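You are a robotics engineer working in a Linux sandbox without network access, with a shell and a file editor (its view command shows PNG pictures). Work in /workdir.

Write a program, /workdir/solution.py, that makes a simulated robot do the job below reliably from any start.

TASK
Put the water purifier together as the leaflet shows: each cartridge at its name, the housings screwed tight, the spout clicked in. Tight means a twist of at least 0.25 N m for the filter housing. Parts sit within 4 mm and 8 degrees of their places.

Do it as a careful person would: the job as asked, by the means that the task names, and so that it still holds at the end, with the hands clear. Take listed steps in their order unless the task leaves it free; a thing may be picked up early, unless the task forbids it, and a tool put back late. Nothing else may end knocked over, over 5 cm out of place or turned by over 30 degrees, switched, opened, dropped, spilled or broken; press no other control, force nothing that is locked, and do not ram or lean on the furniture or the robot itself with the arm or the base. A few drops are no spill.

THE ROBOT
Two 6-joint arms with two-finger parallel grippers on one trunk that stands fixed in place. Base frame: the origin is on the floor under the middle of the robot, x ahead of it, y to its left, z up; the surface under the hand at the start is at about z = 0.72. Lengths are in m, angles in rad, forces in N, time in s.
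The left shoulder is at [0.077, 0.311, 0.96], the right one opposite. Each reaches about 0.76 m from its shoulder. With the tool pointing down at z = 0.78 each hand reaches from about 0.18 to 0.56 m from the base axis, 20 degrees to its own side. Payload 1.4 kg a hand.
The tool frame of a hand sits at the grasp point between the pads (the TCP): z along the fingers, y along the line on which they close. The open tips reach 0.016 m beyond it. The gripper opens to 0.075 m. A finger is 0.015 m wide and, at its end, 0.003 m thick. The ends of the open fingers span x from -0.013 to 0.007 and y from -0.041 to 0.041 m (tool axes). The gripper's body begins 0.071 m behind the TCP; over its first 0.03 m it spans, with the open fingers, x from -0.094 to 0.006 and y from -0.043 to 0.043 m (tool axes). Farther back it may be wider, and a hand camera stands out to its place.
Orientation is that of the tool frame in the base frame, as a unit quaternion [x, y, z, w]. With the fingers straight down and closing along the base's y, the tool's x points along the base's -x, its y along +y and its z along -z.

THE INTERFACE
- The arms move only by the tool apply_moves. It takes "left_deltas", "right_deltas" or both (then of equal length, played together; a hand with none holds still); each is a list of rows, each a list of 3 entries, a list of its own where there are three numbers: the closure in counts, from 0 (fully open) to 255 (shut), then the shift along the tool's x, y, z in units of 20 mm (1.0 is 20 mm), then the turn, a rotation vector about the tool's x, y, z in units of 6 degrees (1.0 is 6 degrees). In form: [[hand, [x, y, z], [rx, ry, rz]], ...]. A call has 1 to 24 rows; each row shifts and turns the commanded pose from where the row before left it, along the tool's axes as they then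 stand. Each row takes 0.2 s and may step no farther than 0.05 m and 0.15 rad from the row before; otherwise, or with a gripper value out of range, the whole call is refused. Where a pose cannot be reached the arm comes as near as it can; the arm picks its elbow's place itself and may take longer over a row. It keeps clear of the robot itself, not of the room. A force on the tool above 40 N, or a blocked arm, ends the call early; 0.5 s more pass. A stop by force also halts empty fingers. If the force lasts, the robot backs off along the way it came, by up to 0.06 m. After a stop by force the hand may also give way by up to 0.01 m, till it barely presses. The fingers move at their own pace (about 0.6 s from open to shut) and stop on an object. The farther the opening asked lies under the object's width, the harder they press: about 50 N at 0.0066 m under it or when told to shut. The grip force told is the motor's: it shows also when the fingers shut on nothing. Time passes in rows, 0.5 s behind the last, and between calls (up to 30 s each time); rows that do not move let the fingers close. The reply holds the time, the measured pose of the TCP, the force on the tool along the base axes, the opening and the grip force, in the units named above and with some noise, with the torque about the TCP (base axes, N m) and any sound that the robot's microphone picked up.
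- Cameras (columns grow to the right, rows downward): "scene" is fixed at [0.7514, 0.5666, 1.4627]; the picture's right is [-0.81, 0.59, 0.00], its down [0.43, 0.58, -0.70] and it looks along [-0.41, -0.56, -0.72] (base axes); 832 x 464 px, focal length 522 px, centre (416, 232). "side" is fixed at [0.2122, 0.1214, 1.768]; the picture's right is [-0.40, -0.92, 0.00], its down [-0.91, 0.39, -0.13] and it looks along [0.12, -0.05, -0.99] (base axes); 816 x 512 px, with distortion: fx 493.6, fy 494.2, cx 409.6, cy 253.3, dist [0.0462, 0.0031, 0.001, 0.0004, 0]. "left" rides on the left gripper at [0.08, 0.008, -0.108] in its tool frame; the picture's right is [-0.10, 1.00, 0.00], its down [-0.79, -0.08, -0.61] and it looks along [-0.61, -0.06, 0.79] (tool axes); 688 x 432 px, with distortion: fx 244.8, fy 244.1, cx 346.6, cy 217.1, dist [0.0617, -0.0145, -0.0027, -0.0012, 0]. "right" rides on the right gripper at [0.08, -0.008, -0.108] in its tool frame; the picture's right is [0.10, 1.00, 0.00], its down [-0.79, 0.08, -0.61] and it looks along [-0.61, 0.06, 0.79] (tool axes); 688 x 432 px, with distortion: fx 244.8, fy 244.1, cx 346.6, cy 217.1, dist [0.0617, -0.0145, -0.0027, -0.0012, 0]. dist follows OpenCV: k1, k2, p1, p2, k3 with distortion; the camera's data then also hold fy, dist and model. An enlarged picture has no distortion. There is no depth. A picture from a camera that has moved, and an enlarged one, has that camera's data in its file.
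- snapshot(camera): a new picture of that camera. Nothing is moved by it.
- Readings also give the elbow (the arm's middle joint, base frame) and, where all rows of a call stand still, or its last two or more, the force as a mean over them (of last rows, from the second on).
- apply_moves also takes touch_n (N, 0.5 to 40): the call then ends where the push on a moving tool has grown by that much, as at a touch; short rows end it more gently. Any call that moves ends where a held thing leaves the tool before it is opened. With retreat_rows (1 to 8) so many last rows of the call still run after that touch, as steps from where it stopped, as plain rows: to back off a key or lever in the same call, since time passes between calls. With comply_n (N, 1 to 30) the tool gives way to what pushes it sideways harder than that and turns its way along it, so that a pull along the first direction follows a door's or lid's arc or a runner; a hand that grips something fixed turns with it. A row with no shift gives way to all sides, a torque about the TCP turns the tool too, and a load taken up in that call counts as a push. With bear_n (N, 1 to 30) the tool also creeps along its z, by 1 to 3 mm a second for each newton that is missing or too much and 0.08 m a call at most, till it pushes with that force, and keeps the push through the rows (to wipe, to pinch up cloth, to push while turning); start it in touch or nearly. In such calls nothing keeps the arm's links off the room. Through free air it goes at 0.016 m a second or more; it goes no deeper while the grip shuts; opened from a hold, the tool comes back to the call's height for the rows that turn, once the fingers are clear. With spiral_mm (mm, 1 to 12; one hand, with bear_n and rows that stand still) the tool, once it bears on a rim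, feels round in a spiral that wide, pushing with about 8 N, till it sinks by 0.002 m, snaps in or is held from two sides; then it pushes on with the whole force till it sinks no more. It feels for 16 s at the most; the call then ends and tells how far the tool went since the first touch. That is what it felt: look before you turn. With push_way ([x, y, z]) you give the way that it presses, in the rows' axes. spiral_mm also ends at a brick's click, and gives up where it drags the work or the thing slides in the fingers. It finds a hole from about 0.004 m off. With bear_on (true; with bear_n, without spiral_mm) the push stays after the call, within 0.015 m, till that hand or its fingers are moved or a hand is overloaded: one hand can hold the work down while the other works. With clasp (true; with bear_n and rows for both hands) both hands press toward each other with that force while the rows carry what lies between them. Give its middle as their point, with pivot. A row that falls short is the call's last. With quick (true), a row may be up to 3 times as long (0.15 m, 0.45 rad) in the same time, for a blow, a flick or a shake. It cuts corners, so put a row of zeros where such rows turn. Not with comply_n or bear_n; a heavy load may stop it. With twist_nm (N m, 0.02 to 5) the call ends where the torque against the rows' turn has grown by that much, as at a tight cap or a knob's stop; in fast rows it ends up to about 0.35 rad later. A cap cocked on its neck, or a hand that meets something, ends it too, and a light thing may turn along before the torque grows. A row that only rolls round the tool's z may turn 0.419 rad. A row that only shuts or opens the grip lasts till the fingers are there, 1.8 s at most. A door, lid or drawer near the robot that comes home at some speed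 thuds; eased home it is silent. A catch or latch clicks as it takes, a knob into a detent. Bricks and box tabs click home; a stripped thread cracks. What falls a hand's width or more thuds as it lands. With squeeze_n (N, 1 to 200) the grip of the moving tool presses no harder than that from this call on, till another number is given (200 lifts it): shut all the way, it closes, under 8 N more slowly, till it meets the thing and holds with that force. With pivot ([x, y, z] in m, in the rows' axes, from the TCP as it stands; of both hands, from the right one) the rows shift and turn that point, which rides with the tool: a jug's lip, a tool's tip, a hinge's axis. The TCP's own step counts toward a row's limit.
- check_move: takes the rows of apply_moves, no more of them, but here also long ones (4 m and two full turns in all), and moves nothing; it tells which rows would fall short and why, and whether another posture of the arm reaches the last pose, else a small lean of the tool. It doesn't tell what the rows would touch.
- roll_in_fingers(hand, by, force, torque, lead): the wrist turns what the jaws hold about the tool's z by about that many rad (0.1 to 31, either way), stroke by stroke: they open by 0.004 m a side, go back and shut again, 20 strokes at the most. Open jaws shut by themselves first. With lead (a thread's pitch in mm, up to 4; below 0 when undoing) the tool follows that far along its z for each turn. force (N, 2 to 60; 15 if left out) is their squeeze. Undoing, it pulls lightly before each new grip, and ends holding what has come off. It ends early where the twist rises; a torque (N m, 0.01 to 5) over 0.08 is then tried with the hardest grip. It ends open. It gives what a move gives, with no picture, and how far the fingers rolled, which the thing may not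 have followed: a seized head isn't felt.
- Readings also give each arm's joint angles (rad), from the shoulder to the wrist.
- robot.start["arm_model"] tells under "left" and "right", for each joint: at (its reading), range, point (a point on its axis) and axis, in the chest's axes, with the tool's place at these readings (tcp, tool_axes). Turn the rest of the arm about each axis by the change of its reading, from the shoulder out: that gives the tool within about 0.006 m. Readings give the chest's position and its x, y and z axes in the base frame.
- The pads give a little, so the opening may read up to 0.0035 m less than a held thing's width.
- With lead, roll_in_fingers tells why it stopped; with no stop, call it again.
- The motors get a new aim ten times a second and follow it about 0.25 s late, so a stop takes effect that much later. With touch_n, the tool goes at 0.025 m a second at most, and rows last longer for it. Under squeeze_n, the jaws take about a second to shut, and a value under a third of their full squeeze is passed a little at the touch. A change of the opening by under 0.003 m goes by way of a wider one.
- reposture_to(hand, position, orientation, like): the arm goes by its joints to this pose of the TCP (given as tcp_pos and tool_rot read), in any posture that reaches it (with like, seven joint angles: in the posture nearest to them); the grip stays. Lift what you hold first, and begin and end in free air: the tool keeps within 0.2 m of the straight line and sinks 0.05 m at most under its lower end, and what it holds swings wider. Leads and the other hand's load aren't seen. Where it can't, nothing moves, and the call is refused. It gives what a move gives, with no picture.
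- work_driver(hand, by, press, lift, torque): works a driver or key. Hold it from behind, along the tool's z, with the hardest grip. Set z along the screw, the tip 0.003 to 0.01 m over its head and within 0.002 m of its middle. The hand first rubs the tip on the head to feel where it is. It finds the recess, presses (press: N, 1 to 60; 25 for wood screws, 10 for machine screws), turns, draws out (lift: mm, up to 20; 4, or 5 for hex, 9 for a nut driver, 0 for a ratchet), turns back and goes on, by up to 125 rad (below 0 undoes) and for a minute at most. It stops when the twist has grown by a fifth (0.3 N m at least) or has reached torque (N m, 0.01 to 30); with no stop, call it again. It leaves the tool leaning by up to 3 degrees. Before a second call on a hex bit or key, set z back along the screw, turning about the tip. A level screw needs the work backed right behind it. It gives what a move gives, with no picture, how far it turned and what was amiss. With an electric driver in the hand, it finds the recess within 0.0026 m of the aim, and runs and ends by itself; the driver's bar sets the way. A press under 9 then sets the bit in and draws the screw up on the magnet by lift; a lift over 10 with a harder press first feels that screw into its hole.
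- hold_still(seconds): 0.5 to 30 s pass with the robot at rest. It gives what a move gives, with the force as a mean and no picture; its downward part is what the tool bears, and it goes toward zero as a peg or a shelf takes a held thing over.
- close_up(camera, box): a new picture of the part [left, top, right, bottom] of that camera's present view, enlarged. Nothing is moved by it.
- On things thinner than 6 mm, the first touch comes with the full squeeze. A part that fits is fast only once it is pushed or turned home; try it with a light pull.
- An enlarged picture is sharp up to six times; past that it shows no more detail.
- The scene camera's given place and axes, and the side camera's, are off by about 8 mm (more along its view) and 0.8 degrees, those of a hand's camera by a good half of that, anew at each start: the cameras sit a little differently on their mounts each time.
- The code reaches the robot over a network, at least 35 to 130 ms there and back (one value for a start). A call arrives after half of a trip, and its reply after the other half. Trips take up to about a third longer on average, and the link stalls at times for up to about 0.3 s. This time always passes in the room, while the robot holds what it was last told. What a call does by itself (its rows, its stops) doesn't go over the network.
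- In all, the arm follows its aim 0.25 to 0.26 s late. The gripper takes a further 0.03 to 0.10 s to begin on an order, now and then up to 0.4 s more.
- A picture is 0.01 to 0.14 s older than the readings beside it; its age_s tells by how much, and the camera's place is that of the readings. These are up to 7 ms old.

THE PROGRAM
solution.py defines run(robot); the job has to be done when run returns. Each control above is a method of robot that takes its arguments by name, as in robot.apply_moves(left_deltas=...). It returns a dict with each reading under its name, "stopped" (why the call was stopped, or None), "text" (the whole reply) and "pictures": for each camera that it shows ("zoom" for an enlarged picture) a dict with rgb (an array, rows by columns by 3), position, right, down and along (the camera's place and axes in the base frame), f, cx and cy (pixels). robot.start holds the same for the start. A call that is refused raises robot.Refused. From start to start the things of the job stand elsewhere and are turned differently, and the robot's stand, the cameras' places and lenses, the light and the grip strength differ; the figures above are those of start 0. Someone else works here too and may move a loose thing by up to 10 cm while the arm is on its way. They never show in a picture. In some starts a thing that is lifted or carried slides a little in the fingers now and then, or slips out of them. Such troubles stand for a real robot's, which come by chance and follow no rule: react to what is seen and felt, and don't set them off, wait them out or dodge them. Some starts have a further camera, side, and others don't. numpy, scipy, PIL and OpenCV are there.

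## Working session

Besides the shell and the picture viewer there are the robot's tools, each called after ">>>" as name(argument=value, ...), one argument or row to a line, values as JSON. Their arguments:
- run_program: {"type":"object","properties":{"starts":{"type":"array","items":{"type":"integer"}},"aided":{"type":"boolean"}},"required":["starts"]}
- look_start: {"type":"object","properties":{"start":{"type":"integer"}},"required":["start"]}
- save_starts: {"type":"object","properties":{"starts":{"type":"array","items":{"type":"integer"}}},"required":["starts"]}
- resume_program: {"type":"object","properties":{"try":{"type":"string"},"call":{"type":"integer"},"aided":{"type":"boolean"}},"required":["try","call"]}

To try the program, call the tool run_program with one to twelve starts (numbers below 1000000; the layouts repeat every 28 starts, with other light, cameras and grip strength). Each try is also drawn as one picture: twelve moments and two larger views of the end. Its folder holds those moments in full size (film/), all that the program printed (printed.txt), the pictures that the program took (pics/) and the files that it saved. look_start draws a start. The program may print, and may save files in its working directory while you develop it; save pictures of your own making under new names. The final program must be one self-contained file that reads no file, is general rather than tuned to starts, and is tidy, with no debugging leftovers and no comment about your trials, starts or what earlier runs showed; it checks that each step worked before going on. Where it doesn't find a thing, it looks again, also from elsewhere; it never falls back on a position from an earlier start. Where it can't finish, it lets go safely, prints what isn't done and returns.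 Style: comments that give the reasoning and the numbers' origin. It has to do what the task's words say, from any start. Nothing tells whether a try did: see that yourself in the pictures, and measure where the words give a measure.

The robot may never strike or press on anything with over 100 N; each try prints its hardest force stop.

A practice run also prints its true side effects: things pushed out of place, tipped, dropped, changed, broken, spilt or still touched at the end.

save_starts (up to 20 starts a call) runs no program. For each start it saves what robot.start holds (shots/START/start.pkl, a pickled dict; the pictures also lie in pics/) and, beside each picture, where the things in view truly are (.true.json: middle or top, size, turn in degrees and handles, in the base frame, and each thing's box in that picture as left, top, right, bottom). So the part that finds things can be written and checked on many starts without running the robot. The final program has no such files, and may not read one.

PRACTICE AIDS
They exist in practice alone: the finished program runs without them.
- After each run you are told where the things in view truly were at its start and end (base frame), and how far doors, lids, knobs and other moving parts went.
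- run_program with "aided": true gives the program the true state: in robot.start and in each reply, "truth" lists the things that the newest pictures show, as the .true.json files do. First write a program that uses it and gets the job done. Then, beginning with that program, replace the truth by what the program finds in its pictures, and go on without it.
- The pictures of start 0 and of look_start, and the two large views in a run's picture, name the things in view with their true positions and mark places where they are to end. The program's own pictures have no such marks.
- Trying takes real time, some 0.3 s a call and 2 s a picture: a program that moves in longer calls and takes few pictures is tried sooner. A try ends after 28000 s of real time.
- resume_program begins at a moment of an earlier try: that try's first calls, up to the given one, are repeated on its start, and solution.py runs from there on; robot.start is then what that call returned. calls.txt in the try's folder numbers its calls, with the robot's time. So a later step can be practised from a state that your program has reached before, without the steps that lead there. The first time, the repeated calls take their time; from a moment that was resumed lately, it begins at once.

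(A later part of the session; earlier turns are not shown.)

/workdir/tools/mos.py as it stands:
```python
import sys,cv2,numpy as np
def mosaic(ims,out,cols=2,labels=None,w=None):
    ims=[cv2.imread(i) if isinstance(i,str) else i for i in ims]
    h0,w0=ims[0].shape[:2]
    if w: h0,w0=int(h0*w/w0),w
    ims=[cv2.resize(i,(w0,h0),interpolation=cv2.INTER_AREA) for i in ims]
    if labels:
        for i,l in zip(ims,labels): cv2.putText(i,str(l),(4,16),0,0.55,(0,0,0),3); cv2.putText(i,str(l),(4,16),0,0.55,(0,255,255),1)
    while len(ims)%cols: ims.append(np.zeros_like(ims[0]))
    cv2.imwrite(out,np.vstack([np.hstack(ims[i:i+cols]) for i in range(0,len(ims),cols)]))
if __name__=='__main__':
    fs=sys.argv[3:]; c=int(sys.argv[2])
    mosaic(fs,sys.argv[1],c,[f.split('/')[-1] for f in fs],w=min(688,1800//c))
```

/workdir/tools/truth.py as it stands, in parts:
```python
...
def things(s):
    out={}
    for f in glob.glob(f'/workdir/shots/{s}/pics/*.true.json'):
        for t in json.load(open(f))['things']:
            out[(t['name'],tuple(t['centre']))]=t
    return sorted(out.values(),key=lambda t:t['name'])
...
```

```bash
cd /workdir; cat src/80_job.py exp/common.py
```

```text
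# ---------------------------------------------------------------- seeing

class Eyes:
    """Keeps track of where the base and the parts are."""

    def __init__(self, link):
        self.link, self.chart = link, Map()
        self.arms = [Arm(link, name) for name in SIDE]
        self.lenses = {arm: View(arm, link.readings["pictures"][arm.name]) for arm in self.arms}
        self.base = Part("base", BASE)
        self.parts = [Part("seal ring", RING, RING_GRIP) for _ in range(3)]
        self.parts += [Part(name + " cartridge", shape, CARTRIDGE_GRIP) for name, shape in CARTRIDGES.items()]
        self.parts += [Part("end plug", PLUG, PLUG_GRIP) for _ in range(3)]
        self.parts += [Part("housing", HOUSING, HOUSING_GRIP) for _ in range(3)]
        self.parts.append(Part("spout", SPOUT, SPOUT_GRIP))
        self.fixtures = []

    def tool(self, arm):
        return self.chart.tool(arm.side, arm.q)

    def where(self, part):
        if part.holder:
            return self.tool(part.holder) @ part.in_hand
        if part.mark:
            return part.mark.pose
        return None if part.seat is None else self.base.mark.pose @ part.seat

    def known(self, *but):
        """The things whose place is known, with their poses."""
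        placed = [(part, self.where(part)) for part in [self.base] + self.parts if part not in but]
        return [(part, at) for part, at in placed if at is not None]

    def picture(self, arm, points=None):
        """An enlarged picture that takes in these points of the room, or all but the lens's rim."""
        lens = self.lenses[arm]
        size, middle = lens.size * 0.884, lens.size * [0.5, 0.442]
        if points is not None:
            pixels = lens.pixels(carry(inverse(self.tool(arm) @ self.chart.on_hand(lens)), points))
            low, high = np.clip(pixels.min(0) - 12, 0, lens.size), np.clip(pixels.max(0) + 12, 0, lens.size)
            size = lens.size * np.clip(((high - low) / lens.size).max(), 0.22, 0.884)
            middle = np.clip((low + high) / 2, size / 2, lens.size - size / 2)
        box = [int(edge) for edge in (*(middle - size / 2), *(middle + size / 2))]
        view = View(arm, self.link.call("close_up", camera=arm.name, box=box)["pictures"]["zoom"])
        view.hide_hand(inverse(self.chart.on_hand(view)), 0.0015 if self.chart.fingers else 0.007)
        return view

    def screens(self, view, *but):
        back = inverse(self.chart.camera(view))
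        return [screen for part, at in self.known(*but) for screen in part.shape.screens(back @ at)]

    def sight(self, view, part, at, spread, slip=0.008):
        """Fit a part near the pose where it is expected in the camera frame, or return None."""
        screens = self.screens(view, part)
        best = None
        for attempt in range(3):
            start = at if attempt == 0 else best.pose if attempt == 2 and best else view.slide(
                part.shape, at, slip, screens)[0]
            fit = view.fit(part.shape, view.vote(part.shape, start, (0.003, 0.003, 0.006)[attempt], screens), spread, screens)
            if fit and fit.count >= 14 and fit.support > (best.support if best else 0):
                best = fit
                if fit.support > 0.85:
                    break
        return best if best and best.support > 0.65 else None

    def observe(self, view, part):
        """Add what the view shows of a thing that lies about; if it has moved, start it afresh."""
        mark = part.mark
        at, spread = self.chart.expect(view, mark.pose, mark.spread)
        _, loose = self.chart.expect(view, mark.pose, mark.spread + spread_of(0.03, 0.003))
        sighting = self.sight(view, part, at, loose)
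        note("observe", part.name, sighting and (round(sighting.support, 2), sighting.count), view=view,
             shape=part.shape, at=sighting.pose if sighting else at, screens=self.screens(view, part))
        if sighting is None:
            return False
        misfit = sighting.misfit(at)
        surprise = math.sqrt(misfit @ np.linalg.solve(sighting.root @ spread @ sighting.root.T + np.eye(6), misfit))
        note("  surprise", round(surprise, 1), "shift", (sighting.pose[:3, 3] - at[:3, 3]) * 1e3)
        if surprise > 6:
            part.mark = resting(part.shape, mark.pose, 0.01)
        self.chart.add(view, part.mark, sighting)
        return True

    def observe_held(self, view, part):
        on_hand = self.chart.on_hand(view)
        into = both(on_hand[:3, :3].T)
        # The pads fix the part's axis between them; along them it may slide and pivot.
        pivot = lever_effect(part.in_hand[:3, 3] - part.grip.pad)
        spread = into @ pivot @ spread_of([0.01, 0.06, 0.02], [0.002, 0.0006, 0.002]) @ pivot.T @ into.T
        sighting = None
        for pivoted in (0, 0.12, -0.12, 0.25, -0.25):
            at = inverse(on_hand) @ pose(about_y(pivoted), part.grip.pad) @ shifted(part.in_hand, -part.grip.pad)
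            fit = self.sight(view, part, at, spread)
            if fit and (sighting is None or fit.support > sighting.support):
                sighting = fit
            if sighting and sighting.support > 0.8:
                break
        note("held", part.name, sighting and (round(sighting.support, 2), sighting.count,
             difference(on_hand @ sighting.pose, part.in_hand) * 1e3), view=view,
             shape=part.shape, at=sighting.pose if sighting else at, screens=self.screens(view, part))
        if sighting:
            part.in_hand = on_hand @ sighting.pose
        return sighting is not None

    def look(self, arm, points, things):
        """Take a picture of the points and bring these things up to date. Returns those seen."""
        view = self.picture(arm, points)
        seen = [part for part in things if part.holder and self.observe_held(view, part)]
        seen += [part for part in things if part.mark and self.observe(view, part)]
        if view.sightings:
            self.chart.solve()
        view.forget()
        return seen


def resting(shape, at, doubt):
    """A landmark for a thing that rests near this pose, doubt (m) being how far off it may be."""
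    if shape is BASE:
        return Landmark(upright(at[0, 3], at[1, 3], TABLE, heading(at[:3, 0])),
                        spread_of([0.0005, 0.0005, 0.2], [doubt, doubt, 0.0002]))
    if at[2, 2] > 0.98:
        return Landmark(pose(swing(at[:3, 2], Z) @ at[:3, :3], at[:3, 3]),
                        spread_of([0.015, 0.015, 0.2], [doubt, doubt, 0.004]))
    return Landmark(at, spread_of(0.1, [doubt, doubt, 0.005]))


def corners(shape, at, margin=0.0):
    """Points that span a shape."""
    balls = moved_balls(at, shape.balls())
    return np.vstack([balls[:, :3] + way * (balls[:, 3:] + margin) for way in np.vstack([np.eye(3), -np.eye(3)])])


# ---------------------------------------------------------------- moving

class Hands(Eyes):
    """Takes the hands to things without touching others."""

    def obstacles(self, arm, *but):
        blocks = self.fixtures + [one for part, at in self.known(*but) if part.holder is not arm
                                  for one in part.shape.blocks(at)]
        for other in self.arms:
            if other is not arm:
                centres, radii = arm_balls(self.chart, other.side, other.q, np.array([[-0.02, 0, -0.03, 0.065],
                                                                                     [-0.005, 0, -0.11, 0.1]]))
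                blocks += [block(pose(at=at), 0, 0, -radius, radius, radius) for at, radius in zip(centres, radii)]
        return blocks

    def held_by(self, arm):
        return next((part for part in self.parts if part.holder is arm), None)

    def clearance(self, arm, q, on_tool, blocks):
        """Least gap for each of a stack of joint readings; the boards count as a floor."""
        centres, radii = arm_balls(self.chart, arm.side, q, on_tool)
        floor = np.full(len(radii), TABLE + 0.024)
        floor[:2 * len(FINGER_BALLS)] = floor[2 * len(FINGER_BALLS) + len(BODY_BALLS):] = TABLE
        least = np.minimum(gaps(centres, radii, blocks), centres[..., 2] - radii - floor).min(-1)
        return np.minimum(least, gaps(centres[..., :-4, :], radii[:-4], TRUNK).min(-1))

    def travel(self, arm, goal, opening=None):
        """Go to a tool pose through free air."""
        held = self.held_by(arm)
        on_tool = hand_balls(max(arm.opening, opening or 0))
        if held:
            on_tool = np.vstack([on_tool, moved_balls(held.in_hand, held.shape.balls())])
        blocks = self.obstacles(arm)
        way = find_way(lambda q: self.clearance(arm, q, on_tool, blocks), arm.q, self.chart.joints(arm.side, goal))
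        note("travel", arm.name, len(way), goal[:3, 3])
        if opening is not None:
            arm.ask_opening(opening)
        arm.follow(way, rest=2)

    def glide(self, arm, goals, pace=0.012, **options):
        """Go to a tool pose, or through a stack of them, along straight lines."""
        tools = [self.tool(arm)]
        for goal in np.reshape(goals, (-1, 4, 4)):
            start, step = tools[-1], difference(goal, tools[-1])
            count = 1 + int(max(length(step[3:]) / 0.02, length(step[:3]) / 0.1))
            tools += [nudged(start, step * (k + 1) / count) for k in range(count)]
        path = self.chart.joints(arm.side, np.array(tools[1:]))
        if leeway(path).min() < 0:
            raise Trouble("a place is out of reach")
        arm.follow(list(path), pace, **options)

    def settle(self, arm, goal, point, way, tolerance):
        """Bring a point of the tool exactly to where the goal pose has it."""
        q = self.chart.joints(arm.side, goal)
        before = carry(self.tool(arm), point) - carry(goal, point)
        calls = len(self.link.robot.log)
        arm.settle(q, point, way, tolerance)
        note("settle", before * 1e3, "->", (carry(self.tool(arm), point) - carry(goal, point)) * 1e3,
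             np.degrees(difference(self.tool(arm), goal)[:3]), len(self.link.robot.log) - calls)

    def options(self, arm, part, at, rise, holds):
        """For each hold, the cost and the tool pose of the best way to have the part at this pose:
        the open hand must get there along its fingers, and the part straight up by rise."""
        spins = SPINS[:1] if part.shape is SPOUT else SPINS
        tools = at @ spins @ holds[:, None]
        back = tools[..., :3, 2] * -part.grip.stand_off
        q = self.chart.joints(arm.side, np.array([shifted(tools, by) for by in (
            0, back / 2, back, Z * rise / 2, Z * rise)]))
        room, gap = leeway(q).min(0), np.zeros(tools.shape[:2])
        near = room > 0.07
        if near.any():
            on_tool = hand_balls(part.grip.width + 0.008)
            # What the part goes onto is no wider than the part, so it is not in the fingers' way.
            blocks = [(frame, sizes) for frame, sizes in self.obstacles(arm, part)
                      if sizes[0] or length((frame - at)[:2, 3]) > 0.008]
            gap[near] = self.clearance(arm, q[:, near], on_tool, blocks).min(0)
        costs = ease(room, gap) + (0.25 * (q[..., 4] - math.pi / 2) ** 2 + 0.03 * q[..., 5] ** 2).max(0)
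        best = costs.argmin(1)
        return costs.min(1), tools[np.arange(len(holds)), best]

    def pick(self, arm, part, tool):
        """Grasp a part with the tool at about this pose, and lift it."""
        grip = part.grip
        hold = inverse(part.mark.pose) @ tool
        self.travel(arm, tool @ pose(at=-Z * grip.stand_off), grip.width + 0.016)
        if part not in self.look(arm, corners(part.shape, part.mark.pose, 0.03), [part]):
            raise Trouble(f"the {part.name} is not where it was")
        tool = part.mark.pose @ hold
        self.glide(arm, tool @ pose(at=-Z * 0.012))
        self.glide(arm, tool, 0.004, rest=2)
        self.settle(arm, tool, np.zeros(3), tool[:3, 2], 0.001)
        arm.set_opening(0, grip.squeeze)
        note("gripped", arm.opening, arm.reading("finger_force"), difference(self.tool(arm), tool) * 1e3)
        if abs(arm.opening - grip.width + 0.001) > 0.0035:
            raise Trouble(f"the fingers missed the {part.name}")
        part.in_hand = inverse(self.tool(arm)) @ part.mark.pose
        part.holder, part.mark = arm, None
        part.in_hand[1, 3] -= carry(part.in_hand, Z * hold[2, 3])[1]
        self.glide(arm, shifted(self.tool(arm), Z * 0.04))

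    def over(self, part, target, height):
        """The tool pose that has the held part on the target's axis, this high above it."""
        now = self.where(part)
        rot = target[:3, :3] if part.shape is SPOUT else swing(now[:3, 2], target[:3, 2]) @ now[:3, :3]
        return pose(rot, carry(target, Z * height)) @ inverse(part.in_hand)


def survey_poses(side):
    out=[]
    for az,r,z,tilt,yaw in ((25,.27,1.01,6,0),(0,.22,1.01,3,0),(-5,.40,1.0,12,-65),(-40,.27,1.01,5,0),(-35,.42,1.0,14,70)):
        a=math.radians(az)*side
        p=shoulder(side)*[1,1,0]+[r*math.cos(a),r*math.sin(a),z]
        R=about_z(a)@about_y(-math.radians(tilt))@hand_axes(math.radians(yaw)*side)
        out.append(backward(side,pose(R,p)))
    return out if side>0 else out[::-1]
def dev_survey(J):
    import copy
    link=J.link; arms=J.arms; M=J.chart; P={a:survey_poses(a.side) for a in arms}; V=[]; T=list(link.readings['truth'])
    for k in range(5):
        paths={a:[P[a][k]] for a in arms}
        if k==0:
            for a in arms: paths[a].insert(0,a.q-[0,.17,0,-.1,0,0])
        aims={a:a.lead(paths[a],.04) for a in arms}
        link.play({a:v+v[-1:]*2 for a,v in aims.items()})
        V+=[J.picture(a) for a in arms]
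    for side in (1,-1):
        own=[v for v in V if v.arm.side==side]; v=own[0]; m=copy.copy(v); m.image=np.mean([u.image for u in own],0); m.blurs={}
        F=Fingers(v.opening); s=m.fit(F,m.slide(F,inverse(v.mount),.012)[0],spread_of(.005,.008)); M.fingers[side]=(m,s)
        for u in own: u.hide_hand(s.pose,.0015)
    for v in V:
        s=search_base(v,M.camera(v))
        if s:
            if J.base.mark is None: J.base.mark=resting(BASE,M.camera(v)@s.pose,1)
            M.add(v,J.base.mark,s)
    M.solve(3)
    b=[t for t in T if 'base' in t['name']][0]; G=J.base.mark.pose@inverse(upright(*b['centre'][:2],TABLE,np.radians(b['yaw'])))
    for t in T:
        p=next((p for p in J.parts if p.name in t['name'] and not p.mark and 'board' not in t['name']),None)
        if p and t['tilt']<10:
            c=np.array(t['centre']); yaw=np.radians(t['yaw'])
            if p.shape is SPOUT: c=c+about_z(yaw)@Y*.0255
            p.mark=resting(p.shape,G@upright(c[0],c[1],t['foot_top_z'][0],yaw),.003)
    for v in V:
        for p in J.parts:
            if p.mark and v.shows(v.pixels(carry(inverse(M.camera(v))@p.mark.pose,p.shape.middle))): J.observe(v,p)
        v.forget()
    M.solve(2)
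    for p in J.parts:
        if p.mark: note(p.name,(inverse(G)@p.mark.pose)[:3,3],p.mark.pose[:3,2])
    J.G=G
def best_plan(J,part,target,rise,arms=None):
    best=(np.inf,)
    for arm in arms or J.arms:
        c1,t1=J.options(arm,part,part.mark.pose,.04,part.grip.holds); c2,t2=J.options(arm,part,target,rise,part.grip.holds)
        c=c1+c2+part.grip.costs; k=c.argmin()
        if c[k]<best[0]: best=(c[k],arm,t1[k],t2[k],np.degrees(part.grip.leans[k]))
    note('plan',part.name,best[0],*( (best[1].name,best[4]) if len(best)>1 else ()))
    return best
def park(J,arm): J.travel(arm,pose(hand_axes(.5*arm.side,.15),[.27,.42*arm.side,1.02]))
def neck_seat(k,z): return upright(*BASE.necks[k],z)
def hover(J,arm,part,target,h,n=2,also=()):
    for i in range(n):
        goal=J.over(part,target(),h)
        if length(difference(goal,J.tool(arm))[3:])>.004: J.glide(arm,goal,.008,rest=2)
        J.settle(arm,goal,part.in_hand[:3,3],Z,.0004)
        J.look(arm,np.vstack([corners(part.shape,J.where(part),.01),carry(target(),circle(.09,0,1)[0])]),[part,J.base,*also])
        e=inverse(target())@J.where(part); note('HOVER',e[:3,3]*1e3,'tilt',np.degrees(e[:2,2]))
        if math.hypot(*e[:2,3])<.0005: break
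def state(J,arm,part,target,what):
    e=inverse(target)@J.where(part); note(what,e[:3,3]*1e3,'tilt',np.degrees(e[:2,2]),'F',np.array(arm.reading('wrist_force')),'open',arm.opening)
def release(J,arm,part,at):
    arm.relax(); arm.set_opening(part.grip.width+.012); part.holder=None; part.mark=resting(part.shape,at,.003)
    J.glide(arm,J.tool(arm)@pose(at=-Z*part.grip.stand_off),.008,rest=2)
    J.look(arm,np.vstack([corners(part.shape,at,.01),carry(at,circle(.09,0,1)[0])]),[J.base,part])
    e=inverse(J.base.mark.pose)@part.mark.pose; note('RESULT',part.name,e[:3,3]*1e3,'tilt',np.degrees(e[:2,2]))

def trial(J,arm,part,target,entry,off,down,pace=.002,also=(),force=None):
    "one insertion try with a deliberate offset (x towards the camera, y along the fingers' line)"
    t=J.tool(arm); ax=unit(t[:3,0]*[1,1,0]); ay=cross(Z,ax); d=(off[0]*ax+off[1]*ay)*1e-3
    tg=lambda:shifted(target(),d)
    goal=J.over(part,tg(),entry); J.glide(arm,goal,.006,rest=2); J.settle(arm,goal,part.in_hand[:3,3],Z,.0004)
    old=part.in_hand
    J.look(arm,np.vstack([corners(part.shape,J.where(part),.01),carry(target(),circle(.07,0,1)[0])]),[part,J.base,*also])
    goal=J.over(part,tg(),entry); J.settle(arm,goal,part.in_hand[:3,3],Z,.0004)
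    def rel(): e=J.where(part)[:3,3]-target()[:3,3]; return np.array([e@ax,e@ay,e[2]])*1e3
    a=rel(); J.glide(arm,J.over(part,tg(),down),pace,rest=2,force=force); b=rel()
    note('TRIAL',off,'pivoted',np.degrees(difference(part.in_hand,old)[1]),'from',a,'to',b,'F',np.array(arm.reading('wrist_force')))
def frame_of(J,arm):
    t=J.tool(arm); ax=unit(t[:3,0]*[1,1,0]); return np.array([ax,cross(Z,ax),Z])
def align(J,arm,part,target,h,tol,tries=5,also=None,off=(0,0),top=.012):
    F=frame_of(J,arm); d=(off[0]*F[0]+off[1]*F[1])*1e-3
    for i in range(tries):
        goal=J.over(part,shifted(target(),d),h)
        if length(difference(goal,J.tool(arm))[3:])>.004: J.glide(arm,goal,.006,rest=2)
        J.settle(arm,goal,part.in_hand[:3,3],Z,tol*.7)
        J.look(arm,np.vstack([carry(target(),circle(.034,z,1)[0]) for z in (-.005,h+top)]),[part,*(also or [J.base])])
        e=F@(J.where(part)[:3,3]-target()[:3,3]); note('ALIGN',e*1e3,'tilt',np.degrees(F[:2]@J.where(part)[:3,2]))
        if math.hypot(*(e[:2]-np.array(off)*1e-3))<tol and abs(e[2]-h)<.0022: break
    return e
def begin(robot):
    robot=Rec(robot); J=Hands(Link(robot)); dev_survey(J)
    for a in J.arms: park(J,a)
    return robot,J
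def fetch(J,part,target,rise,above):
    r=best_plan(J,part,target,rise)
    if r[0]>99: raise Trouble('no plan')
    c,arm,t1,t2,lean=r
    if getattr(J,'busy',arm) is not arm: park(J,J.busy)
    J.busy=arm
    J.pick(arm,part,t1); J.travel(arm,shifted(t2,Z*above)); J.look(arm,None,[part,J.base]); return arm
def orbit(J,at,r=.034,up=.02,zs=(-.015,.005),yaws=range(-180,180,45),tilts=(20,0)):
    for arm in J.arms:
        for yaw in yaws:
            for tilt in tilts:
                g=pose(hand_axes(np.radians(yaw),np.radians(tilt)),at+Z*up); q=J.chart.joints(arm.side,g)
                if leeway(q)<.1 or J.clearance(arm,q[None],hand_balls(.075),J.obstacles(arm))[0]<.003: continue
                try: J.travel(arm,g,.075)
                except Trouble: continue
                J.picture(arm,np.vstack([at+circle(r,z,1)[0] for z in zs])); note('ORBIT',arm.name,yaw,tilt); break
        park(J,arm)

def do_ring(J,k):
    part=J.parts[k]; seat=lambda:J.base.mark.pose@neck_seat(k,.03); rim=lambda:J.base.mark.pose@neck_seat(k,.044)
    arm=fetch(J,part,shifted(rim(),Z*.002),.04,.025)
    e=align(J,arm,part,rim,.003,.0003); F=frame_of(J,arm)
    arm.set_opening(.064); part.holder=None; part.mark=resting(RING,seat(),.003)
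    ok=J.look(arm,np.vstack([carry(rim(),circle(.034,z,1)[0]) for z in (-.015,.012)]),[J.base,part])
    note('DROP',k,e*1e3,'->',part in ok,F@(part.mark.pose[:3,3]-seat()[:3,3])*1e3,np.degrees(F[:2]@part.mark.pose[:3,2]))
    part.mark=None; part.seat=neck_seat(k,.03)
    J.glide(arm,J.tool(arm)@pose(at=-Z*.03),.01)
def push_in(J,part,entry,depth,also,top,tol=.0004):
    seat=lambda:shifted(entry(),-Z*depth)
    arm=fetch(J,part,seat(),depth+.02,depth+.02); F=frame_of(J,arm)
    J.look(arm,np.vstack([corners(part.shape,J.where(part),.005),carry(entry(),circle(.04,0,1)[0])]),[part,*also])
    for t in range(3):
        e=align(J,arm,part,entry,.003,tol,also=also,top=top)
        J.glide(arm,J.over(part,seat(),-.001),.003,rest=2); d=F@(J.where(part)[:3,3]-seat()[:3,3])
        note('PUSH',part.name,e*1e3,'->',d*1e3,np.array(arm.reading('wrist_force')))
        if d[2]<.003: break
    arm.relax(); arm.set_opening(part.grip.width+.012); part.holder=None; part.mark=resting(part.shape,seat(),.003)
    J.glide(arm,J.tool(arm)@pose(at=-Z*part.grip.stand_off),.008,rest=2)
    ok=J.look(arm,np.vstack([corners(part.shape,seat(),.01),carry(entry(),circle(.04,0,1)[0])]),[*also,part])
    note('RESULT',part.name,part in ok,F@(part.mark.pose[:3,3]-seat()[:3,3])*1e3,np.degrees(F[:2]@part.mark.pose[:3,2]))
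def do_cart(J,k): push_in(J,J.parts[3+k],lambda:J.base.mark.pose@neck_seat(k,.05),.019,[J.base],.04,.0006)
def do_plug(J,k): push_in(J,J.parts[6+k],lambda:J.parts[3+k].mark.pose@pose(at=Z*.1),.0115,[J.parts[3+k]],.03)
def about_axis(at,tool,angles): return pose(at=at)@pose(about_z(np.array(angles)))@shifted(tool,-at)
def tq(J,arm,what):
    t=J.link.readings.get('truth') or []
    note(what,'yaw',np.degrees(heading(J.tool(arm)[:3,1])),'z',J.tool(arm)[2,3]*1e3,'F',np.array(arm.reading('wrist_force')),'T',np.array(arm.reading('torque')),'lag',(arm.aim-arm.q)*1e3,arm.opening)
def truth_of(J,arm,name,near):
    r=J.link.call('snapshot',camera='scene')
    for t in r.get('truth',[]):
        if (name in t['name'] and 'board' not in t['name'] and length(np.array(t['centre'][:2])-near[:2])<.04) or 'base' in t['name']: note('TRUE',t['name'],t['centre'],t['yaw'],t['tilt'],t['foot_top_z'])
```

```bash
cd /workdir; cat exp/p5.py exp/p7.py tools/harness.py tools/mk.sh tools/sv.py tools/off.py view/f1.py tools/truth.py; ls runs runs/011* | head -80; ls shots
```

```text
def run(robot):
    robot,J=begin(robot)
    try:
        checkpoint(J,'survey')
        for name,f in (('rings',do_ring),('carts',do_cart),('plugs',do_plug)):
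            for k in range(3):
                try: f(J,k)
                except Trouble as t:
                    note('TROUBLE',name,k,str(t))
                    if any(p.holder for p in J.parts): return
            checkpoint(J,name)
    finally: robot.save()
def yaw_range(J,arm,part,A,tool):
    an=np.radians(np.arange(-200,201,5)); q=J.chart.joints(arm.side,about_axis(A,tool,an))
    blocks=[(f,s) for f,s in J.obstacles(arm,part) if s[0] or length(f[:2,3]-A[:2])>.008]
    ok=(leeway(q)>.1)&(J.clearance(arm,q,hand_balls(.064),blocks)>.002)
    i=j=40
    while i>0 and ok[i-1]: i-=1
    while j<80 and ok[j+1]: j+=1
    return an[i],an[j]
def do_housing(J,k):
    entry=lambda:J.base.mark.pose@neck_seat(k,.044)
    hs=[p for p in J.parts[9:12] if p.mark]; part=min(hs,key=lambda p:best_plan(J,p,shifted(entry(),-Z*.005),.04)[0])
    arm=fetch(J,part,shifted(entry(),-Z*.005),.04,.04); F=frame_of(J,arm)
    J.look(arm,np.vstack([corners(part.shape,J.where(part),.005),carry(entry(),circle(.06,0,1)[0])]),[part,J.base])
    e=align(J,arm,part,entry,.004,.001,top=.14,tries=2)
    J.glide(arm,J.over(part,entry(),-.010),.003,rest=2); note('PUSH',e*1e3,F@(J.where(part)[:3,3]-entry()[:3,3])*1e3); tq(J,arm,'down')
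    A=entry()[:3,3]; truth_of(J,arm,'housing',A)
    tool=J.tool(arm); lo,hi=yaw_range(J,arm,part,A,tool); note('RANGE',np.degrees(lo),np.degrees(hi)); at=0; total=0; over=0
    base=abs(np.array(arm.reading('torque'))[2]); 
    for s in range(12):
        n=max(1,round((at-lo)/np.radians(30))); seq=np.linspace(at,lo,n+1)
        for a,b in zip(seq,seq[1:]):
            t=shifted(tool,Z*(J.tool(arm)[2,3]-tool[2,3]-.0003))
            J.glide(arm,about_axis(A,t,np.linspace(a,b,4)[1:]),.01,force=-3*Z); total+=a-b
            tq(J,arm,'turn %d'%np.degrees(total))
            if abs(arm.reading('torque')[2])>.3: over+=1; truth_of(J,arm,'housing',A)
            if over>=4: break
        truth_of(J,arm,'housing',A)
        if over>=4 or total>25: break
        arm.relax(); arm.set_opening(.064)
        t=shifted(tool,Z*(J.tool(arm)[2,3]-tool[2,3]))
        J.glide(arm,about_axis(A,t,np.linspace(lo,hi,12)[1:]),.02,rest=2); at=hi
        arm.set_opening(0,30); note('regrip',arm.opening)
    arm.relax(); arm.set_opening(.066); part.holder=None; part.seat=neck_seat(k,.035)
    J.glide(arm,about_axis(A,shifted(tool,Z*(J.tool(arm)[2,3]-tool[2,3])),np.linspace(b,0,8)[1:]),.02,rest=2)
    J.glide(arm,J.tool(arm)@pose(at=-Z*.06),.01); truth_of(J,arm,'housing',A)
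    J.look(arm,None,[J.base]); J.picture(arm,carry(entry(),circle(.04,0,1)[0]))
def side_look(J,arm,pts,dist,want):
    "camera of arm looks at the points from about direction want"
    mid=pts.mean(0); cam=J.chart.on_hand(J.lenses[arm]); ray=cam[:3,:3]@unit([0,-.35,1]); best=(np.inf,)
    for yaw in np.radians(np.arange(-180,180,10)):
        for tilt in np.radians(np.arange(-20,90,10)):
            R=hand_axes(yaw,tilt); g=pose(R,mid-R@(cam[:3,3]+ray*dist)); q=J.chart.joints(arm.side,g)
            if leeway(q)<.1: continue
            c=length(R@ray-want)
            if c<best[0] and J.clearance(arm,q[None],hand_balls(.075),J.obstacles(arm))[0]>.01: best=(c,g)
    note('SIDE',best[0])
    if best[0]<9: J.travel(arm,best[1]); J.picture(arm,pts)
def do_spout(J):
    part=J.parts[12]
    for dy in (0,30,-30,60,-60,90,-90,120,-120,150,-150,180):
        entry=lambda:J.base.mark.pose@upright(*BASE.socket,.05,np.radians(dy))
        if best_plan(J,part,shifted(entry(),-Z*.019),.04)[0]<9: break
    note('DY',dy)
    arm=fetch(J,part,shifted(entry(),-Z*.019),.04,.04); F=frame_of(J,arm); other=[a for a in J.arms if a is not arm][0]
    at=J.where(part)
    for pts,d in ((carry(at,[[0,0,-.005],[0,0,.06]]),.16),(corners(SPOUT,at),.22)):
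        try: side_look(J,other,pts,d,at[:3,0]*np.sign(at[:3,0]@(at[:3,3]-shoulder(other.side))))
        except Trouble as t: note('T',str(t))
    park(J,other)
    e=align(J,arm,part,entry,.003,.001,top=.2,tries=2,off=(2.,1.))
    J.glide(arm,J.over(part,shifted(entry(),(2*F[0]+F[1])*1e-3),-.001),.002,rest=2); arm.relax()
    way=J.tool(arm)[:3,:3].T@-Z
    r=J.link.call('apply_moves',**{arm.name+'_deltas':[[255,[0,0,0],[0,0,0]]]*2},bear_n=8,spiral_mm=5,push_way=way.tolist())
    note('SPIRAL',r['text'][:700].replace('\n','|'),F@(J.where(part)[:3,3]-entry()[:3,3])*1e3); arm.resync()
    truth_of(J,arm,'spout',J.where(part)[:3,3]-J.where(part)[:3,1]*.0255)
    d=F@(J.where(part)[:3,3]-entry()[:3,3])
    if d[2]>-.012:
        J.glide(arm,shifted(J.tool(arm),Z*.01),.004,rest=2)
        e=align(J,arm,part,entry,.003,.0004,top=.2,tries=3)
        J.glide(arm,J.over(part,entry(),-.02),.003,rest=3); d=F@(J.where(part)[:3,3]-entry()[:3,3]); note('PUSH',e*1e3,d*1e3); tq(J,arm,'down')
    arm.relax(); arm.set_opening(.03); part.holder=None; part.seat=upright(*BASE.socket,.032,np.radians(dy)); J.glide(arm,J.tool(arm)@pose(at=-Z*.075),.01)
    J.picture(arm); truth_of(J,arm,'spout',entry()[:3,3]-entry()[:3,1]*.0255); park(J,arm)
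def run(robot):
    robot,J=begin(robot)
    try:
        for f in (lambda:do_spout(J),lambda:do_ring(J,0),lambda:do_housing(J,0)):
            try: f()
            except Trouble as t:
                note('TROUBLE',str(t))
                for p in J.parts:
                    if p.holder: a=p.holder; a.set_opening(.075); p.holder=None; J.glide(a,J.tool(a)@pose(at=-Z*.06),.01)
    finally: robot.save()
# ---- development harness (not part of the final program)
import pickle as _pk, time as _tm, io as _io, os as _os
np.set_printoptions(precision=2,suppress=True,linewidth=200)
def _strip(r):
    r=dict(r)
    if r.get('pictures'): r['pictures']={k:{a:b for a,b in c.items() if a!='rgb'} for k,c in r['pictures'].items()}
    return r
_REC=[None]; _NOTES=[]; _FITS=[]
class Rec:
    def __init__(s,robot,skip=0):
        s._r=robot; s.start=robot.start; s.Refused=robot.Refused; s.log=[None]*skip+[dict(n=skip,name='start',res=_strip(robot.start))]; s.t0=_tm.time(); _REC[0]=s
    def __getattr__(s,name):
        if name.startswith('_'): raise AttributeError(name)
        def f(**k):
            t=_tm.time()
            try: r=getattr(s._r,name)(**k)
            except s.Refused as e:
                s.log.append(dict(n=len(s.log),name=name,args=k,refused=str(e))); raise
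            s.log.append(dict(n=len(s.log),name=name,args=k,res=_strip(r),wall=_tm.time()-t,t=t-s.t0))
            if r.get('stopped'): note('STOPPED',name,r['stopped'])
            if 'heard' in r.get('text','') or 'sound' in r.get('text',''): note('SOUND',[l for l in r['text'].split('\n') if 'heard' in l or 'sound' in l])
            return r
        return f
    def save(s):
        _pk.dump(s.log,open('log.pkl','wb')); _pk.dump(_FITS,open('fits.pkl','wb')); note('wall',round(_tm.time()-s.t0),'robot',round(sum(l.get('wall',0) for l in s.log if l)))
        open('notes.txt','w').write('\n'.join(_NOTES)+'\n')
def _fmt(a):
    if isinstance(a,(tuple,list)): return '('+' '.join(map(_fmt,a))+')'
    if isinstance(a,(float,np.floating)): return '%.4g'%a
    if isinstance(a,np.ndarray): return np.array2string(a,precision=3 if abs(a).max(initial=0)<1 else 1,suppress_small=True).replace('\n','')
    return str(a)
def note(*a,view=None,shape=None,at=None,screens=()):
    n=len(_REC[0].log)-1 if _REC[0] else 0
    _NOTES.append('%d '%n+' '.join(map(_fmt,a)))
    if not _REC[0]: print(_NOTES[-1])
    if view is not None and _REC[0]:
        if not hasattr(view,'dbg'): view.dbg=np.clip(np.exp(view.image[...,::-1])-12,0,255).astype(np.uint8).copy(); view.dbgn=n
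        own,px,ac,st=view.outline(shape,at,screens); _FITS.append((n,_NOTES[-1],at))
        if len(px):
            off,ok=view.find_edges(px,ac,st,2); ok&=abs(off)<1.2
            for p,k in zip(px,ok): cv2.circle(view.dbg,tuple((p*8).round().astype(int).tolist()),8,(0,255,0) if k else (255,0,255),-1,cv2.LINE_AA,3)
        cv2.imwrite('fit_%04d.jpg'%view.dbgn,view.dbg)
def _named(): return {k:v for k,v in globals().items() if isinstance(v,type) and v.__module__==Rec.__module__ or isinstance(v,(Lathe,Base,Grip))}|{'C'+k:v for k,v in CARTRIDGES.items()}
def checkpoint(job,name):
    names={id(v):k for k,v in _named().items()}; link=job.link
    class P(_pk.Pickler):
        def persistent_id(s,o):
            if o is link: return 'LINK'
            if isinstance(o,np.ndarray) and o.size>50000: return 'NONE'
            return names.get(id(o))
    n=len(_REC[0].log)-1
    with open('ck_%s.pkl'%name,'wb') as f: P(f).dump((job,n))
    note('CHECKPOINT',name,n)
def restore(path,robot):
    link=Link(robot); named=_named()|{'LINK':link,'NONE':None}
    class U(_pk.Unpickler):
        def persistent_load(s,k): return named[k]
    job,n=U(open(path,'rb')).load(); link.robot=Rec(robot,n) if hasattr(robot,'apply_moves') else robot
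    return job
#!/bin/sh
cd /workdir; cat src/*.py tools/harness.py exp/common.py exp/$1.py > solution.py; python3 -m py_compile solution.py
exec(open('/workdir/tools/off.py').read())
import copy
def survey_views(run):
    L=getlog(run); E=[l for l in L if l and l['name']=='close_up' and 'res' in l][:10]
    fs=sorted(glob.glob(f'/workdir/runs/{run}/pics/*_zoom.png'),key=lambda f:int(f.split('/')[-1].split('_')[0]))[:10]; V=[]
    for e,f in zip(E,fs):
        c=dict(e['cam']) if 'cam' in e else dict(e['res']['pictures']['zoom']); c['rgb']=cv2.imread(f)[...,::-1].copy()
        st=next(l['res'] for l in L[L.index(e)::-1] if l and 'time_s' in l.get('res',{}))
        v=View(FakeArm(st,e['args']['camera']),c); v.hide_hand(inverse(v.mount),.007); V.append(v)
    return V
def start_of(run): return int(run.split('start')[1])
def calibrated(run):
    f=f'/workdir/view/sv_{run}.pkl'; V=survey_views(run)
    st=pickle.load(open('/workdir/shots/0/start.pkl','rb')); J=Hands(Link(types.SimpleNamespace(start=st,log=[]))); M=J.chart
    if not os.path.exists(f):
        Fs={}
        for side in (1,-1):
            own=[v for v in V if v.arm.side==side]; v=own[0]; m=copy.copy(v); m.image=np.mean([u.image for u in own],0); m.blurs={}
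            F=Fingers(v.opening); s=m.fit(F,m.slide(F,inverse(v.mount),.012)[0],spread_of(.005,.008)); Fs[side]=vars(s)
            for u in own: u.hide_hand(s.pose,.0015)
        S=[search_base(v,M.camera(v)) for v in V]
        pickle.dump((Fs,[s and vars(s) for s in S]),open(f,'wb'))
    Fs,S=pickle.load(open(f,'rb')); mk=lambda d:Sighting(d['pose'],d['root'],d['offset'],d['support'],d['count'])
    for side in (1,-1):
        own=[v for v in V if v.arm.side==side]; s=mk(Fs[side]); M.fingers[side]=(own[0],s)
        for u in own: u.hide_hand(s.pose,.0015)
    for v,s in zip(V,S):
        if s:
            s=mk(s)
            if J.base.mark is None: J.base.mark=resting(BASE,M.camera(v)@s.pose,1)
            M.add(v,J.base.mark,s)
    M.solve(3); T=things(start_of(run)%28)
    b=[t for t in T if 'base' in t['name']][0]; G=J.base.mark.pose@inverse(upright(*b['centre'][:2],TABLE,np.radians(b['yaw'])))
    return J,V,G,T
import sys,glob,pickle,os,numpy as np,cv2,types,importlib.util
sys.path.insert(0,'/workdir/tools')
from mos import mosaic
from truth import things
_src=''.join(open(f).read() for f in sorted(glob.glob('/workdir/src/*.py')))+open('/workdir/tools/harness.py').read()+open('/workdir/exp/common.py').read()
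_f='/workdir/view/sol_%s.py'%os.path.basename(sys.argv[0]).replace('.py','').replace('-','x'); open(_f,'w').write(_src); exec(compile(_src,_f,'exec'),globals())
def getlog(run): return pickle.load(open(f'/workdir/runs/{run}/log.pkl','rb'))
def state_at(run,n):
    return next(l['res'] for l in getlog(run)[n::-1] if l and 'time_s' in l.get('res',{}))
def offline(run,name):
    r=types.SimpleNamespace(start=None,log=[]); J=restore(f'/workdir/runs/{run}/ck_{name}.pkl',r)
    n=int([l for l in open(f'/workdir/runs/{run}/notes.txt') if 'CHECKPOINT '+name+' ' in l][0].split()[0]); J.link.readings=state_at(run,n); return J
def zooms(run):
    "call number -> picture dict"
    L=getlog(run); E=[l for l in L if l and l['name']=='close_up' and 'res' in l]
    fs=sorted(glob.glob(f'/workdir/runs/{run}/pics/*_zoom.png'),key=lambda f:int(f.split('/')[-1].split('_')[0]))[-len(E):]
    return {e['n']:(e,f) for e,f in zip(E,fs)}
class FakeArm:
    def __init__(s,st,h): s.side=SIDE[h]; s.name=h; s.link=s; s.readings=st
    reading=Arm.reading; q=Arm.q; opening=Arm.opening
def oldview(run,n,J=None,_c={}):
    if run not in _c: _c[run]=zooms(run),getlog(run)
    e,f=_c[run][0][n]; c=dict(e['res']['pictures']['zoom']); c['rgb']=cv2.imread(f)[...,::-1].copy()
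    st=next(l['res'] for l in _c[run][1][n::-1] if l and 'time_s' in l.get('res',{}))
    v=View(FakeArm(st,e['args']['camera']),c); v.hide_hand(inverse(J.chart.on_hand(v) if J else v.mount),.0015 if J else .007); return v
def draw(v,items,sc=1):
    im=cv2.resize(np.clip(np.exp(v.image[...,::-1])-12,0,255).astype(np.uint8),None,fx=sc,fy=sc,interpolation=cv2.INTER_CUBIC).copy()
    for shape,at,*bl in items:
        own,px,ac,st=v.outline(shape,at,bl[0] if bl else ())
        if len(px)==0: continue
        off,ok=v.find_edges(px,ac,st,2); ok&=abs(off)<1.2
        for p,k in zip((px+.5)*sc-.5,ok): cv2.circle(im,tuple((p*8).round().astype(int).tolist()),8,(0,255,0) if k else (255,0,255),-1,cv2.LINE_AA,3)
    return im
def crop(v,items,at,r,size=400):
    u=v.pixels(at); k=r*v.f/at[2]; sc=int(np.clip(round(size/2/k),1,6)); im=draw(v,items,sc)
    return cv2.resize(cv2.getRectSubPix(im,(int(2*k*sc),)*2,tuple(map(float,(u+.5)*sc))),(size,size),interpolation=cv2.INTER_AREA)
exec(open('/workdir/tools/sv.py').read())
import time
def stances(sh,tilts,floors,n=24):
    return [sh.stance(np.radians(t),y,f) for t in tilts for f in floors for y in (np.arange(n)*2*np.pi/n if t%180 or sh is SPOUT else [0])]
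K=[('seal ring',RING,'red',stances(RING,[0],[.736]),3),('end plug',PLUG,'yellow',stances(PLUG,[0,53],[.724],8),3),('housing',HOUSING,'blue',stances(HOUSING,[0,90.7],[.724]),3),
 ('sediment',CARTRIDGES['sediment'],'white',stances(CARTRIDGES['sediment'],[0,90],[.724])[:13],1),('carbon',CARTRIDGES['carbon'],'black',stances(CARTRIDGES['carbon'],[0,90],[.724])[:13],1),('mineral',CARTRIDGES['mineral'],'green',stances(CARTRIDGES['mineral'],[0,90],[.724])[:13],1),('spout',SPOUT,'chrome',stances(SPOUT,[0],[.733]),1)]
for run in sys.argv[1:]:
    J,V,G,T=calibrated(run); t0=time.time(); W=Votes(V,[J.chart.camera(v) for v in V]); print(run)
    for name,sh,col,st,n in K:
        out=[]
        for sc,at in W.candidates(types.SimpleNamespace(shape=sh,colour=col),st,n+3):
            c=carry(inverse(G)@at,sh.middle if sh is not SPOUT else [0,-.0255,.1]); tt=[t for t in T if name in t['name'] and 'board' not in t['name']]
            t=min(tt,key=lambda t:length(c[:2]-t['centre'][:2]),default=None); d=length(c[:2]-t['centre'][:2]) if t else 9
            out.append('%.2f'%sc+('(%d%s)'%(d*1e3,'' if abs(np.degrees(np.arccos(at[2,2]))-t['tilt'])<20 else ' TILT') if d<.03 else 'x'))
        print('  ',name,' '.join(out),end=' |')
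    print(' %.1fs'%(time.time()-t0))
import json,glob,pickle,numpy as np
def things(s):
    out={}
    for f in glob.glob(f'/workdir/shots/{s}/pics/*.true.json'):
        for t in json.load(open(f))['things']:
            out[(t['name'],tuple(t['centre']))]=t
    return sorted(out.values(),key=lambda t:t['name'])
def start(s): return pickle.load(open(f'/workdir/shots/{s}/start.pkl','rb'))
runs:
002_start0
004_start0
005_start35
005_start63
005_start7
006_start0
007_start7
008_start7
009_start7
010_start7
011_start0
011_start1
011_start10
011_start11
011_start2
011_start3
011_start4
011_start5
011_start6
011_start7
011_start8
011_start9
012_start7
013_start1
013_start4
014_start0
015_start10
016_start10
017_start10
018_start10
019_start0
019_start10
019_start11
019_start6
019_start7
019_start8
020_start0
021_start0
021_start11
021_start6
021_start8
022_start6
023_start0
023_start11
023_start6
023_start7
024_start0
024_start11
024_start6
024_start7

runs/011_start0:
calls.txt
film
film.png
log.pkl
pics
printed.txt
solution.py

runs/011_start1:
calls.txt
film
film.png
log.pkl
pics
printed.txt
solution.py

runs/011_start10:
calls.txt
film
film.png
log.pkl
pics
printed.txt
solution.py

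runs/011_start11:
0
1
10
11
12
13
2
28
29
3
30
31
32
33
34
35
36
37
38
39
4
40
41
5
6
7
8
9
```

```bash
cd /workdir; ls shots/0/pics; python3 tools/mos.py view/m.png 3 $(for s in 0 1 2 3 4 5 6 7 8 9 10 11; do ls shots/$s/pics/*scene.png; done); python3 - <<'E'
import sys; sys.path.insert(0,'tools')
from truth import things
for s in (0,8):
    for t in things(s): print(s,t['name'],t['centre'],t.get('size'),t['yaw'],t['tilt'],t['foot_top_z'])
E
```

```text
000_left.json
000_left.png
000_left.true.json
000_right.json
000_right.png
000_right.true.json
000_scene.json
000_scene.png
000_scene.true.json
000_side.json
000_side.png
000_side.true.json
0 carbon cartridge [0.482, 0.387, 0.778] [0.035, 0.035, 0.1] -22.0 0 [0.728, 0.828]
0 end plug [0.236, 0.099, 0.733] [0.028, 0.028, 0.027] -8.0 0 [0.72, 0.747]
0 end plug [0.568, 0.024, 0.733] [0.028, 0.028, 0.027] -44.0 0 [0.72, 0.747]
0 end plug [0.477, 0.115, 0.733] [0.028, 0.028, 0.027] -111.0 0 [0.72, 0.747]
0 filter housing [0.33, -0.253, 0.794] [0.054, 0.054, 0.132] -94.0 0 [0.728, 0.86]
0 filter housing [0.435, -0.271, 0.794] [0.054, 0.054, 0.132] -74.0 0 [0.728, 0.86]
0 filter housing [0.592, -0.192, 0.786] [0.054, 0.054, 0.132] -177.0 0 [0.72, 0.852]
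0 housing board [0.417, -0.299, 0.736] [0.18, 0.27, 0.032] -94.0 0 [0.72, 0.752]
0 mineral cartridge [0.265, 0.344, 0.77] [0.035, 0.035, 0.1] -43.0 0 [0.72, 0.82]
0 purifier base [0.357, -0.06, 0.745] [0.28, 0.11, 0.05] 26.0 0 [0.72, 0.77]
0 purifier spout [0.315, -0.342, 0.834] [0.018, 0.069, 0.201] -94.0 1 [0.733, 0.936]
0 seal ring [0.363, 0.251, 0.738] [0.055, 0.055, 0.005] -95.0 0 [0.736, 0.741]
0 seal ring [0.453, 0.243, 0.738] [0.055, 0.055, 0.005] -95.0 0 [0.736, 0.741]
0 seal ring [0.542, 0.235, 0.738] [0.055, 0.055, 0.005] -95.0 0 [0.736, 0.741]
0 sediment cartridge [0.405, 0.445, 0.77] [0.035, 0.035, 0.1] -48.0 0 [0.72, 0.82]
0 side rail [0.44, 0.611, 0.742] [0.314, 0.022, 0.012] 0.0 0 [0.736, 0.748]
8 carbon cartridge [0.388, 0.404, 0.778] [0.035, 0.035, 0.1] 56.0 0 [0.728, 0.828]
8 cartridge board [0.411, 0.368, 0.731] [0.21, 0.27, 0.022] -91.0 0 [0.72, 0.742]
8 end plug [0.283, 0.034, 0.733] [0.028, 0.028, 0.027] -169.0 0 [0.72, 0.747]
8 end plug [0.59, 0.073, 0.733] [0.028, 0.028, 0.027] 121.0 0 [0.72, 0.747]
8 end plug [0.483, 0.526, 0.733] [0.028, 0.028, 0.027] -83.0 0 [0.72, 0.747]
8 filter housing [0.342, -0.249, 0.794] [0.054, 0.054, 0.132] -171.0 0 [0.728, 0.86]
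8 filter housing [0.484, -0.125, 0.747] [0.054, 0.054, 0.132] 176.0 91 [0.708, 0.785]
8 filter housing [0.546, -0.107, 0.747] [0.054, 0.054, 0.132] -8.0 91 [0.714, 0.779]
8 housing board [0.45, -0.281, 0.736] [0.18, 0.27, 0.032] -95.0 0 [0.72, 0.752]
8 mineral cartridge [0.328, 0.409, 0.778] [0.035, 0.035, 0.1] 8.0 0 [0.728, 0.828]
8 purifier base [0.405, 0.089, 0.745] [0.28, 0.11, 0.05] -84.0 0 [0.72, 0.77]
8 purifier spout [0.348, -0.322, 0.834] [0.018, 0.069, 0.201] -95.0 1 [0.733, 0.936]
8 seal ring [0.321, 0.305, 0.738] [0.055, 0.055, 0.005] -91.0 0 [0.736, 0.741]
8 seal ring [0.411, 0.304, 0.738] [0.055, 0.055, 0.005] -91.0 0 [0.736, 0.741]
8 seal ring [0.501, 0.304, 0.738] [0.055, 0.055, 0.005] -91.0 0 [0.736, 0.741]
8 sediment cartridge [0.375, 0.503, 0.77] [0.035, 0.035, 0.1] 87.0 0 [0.72, 0.82]
```

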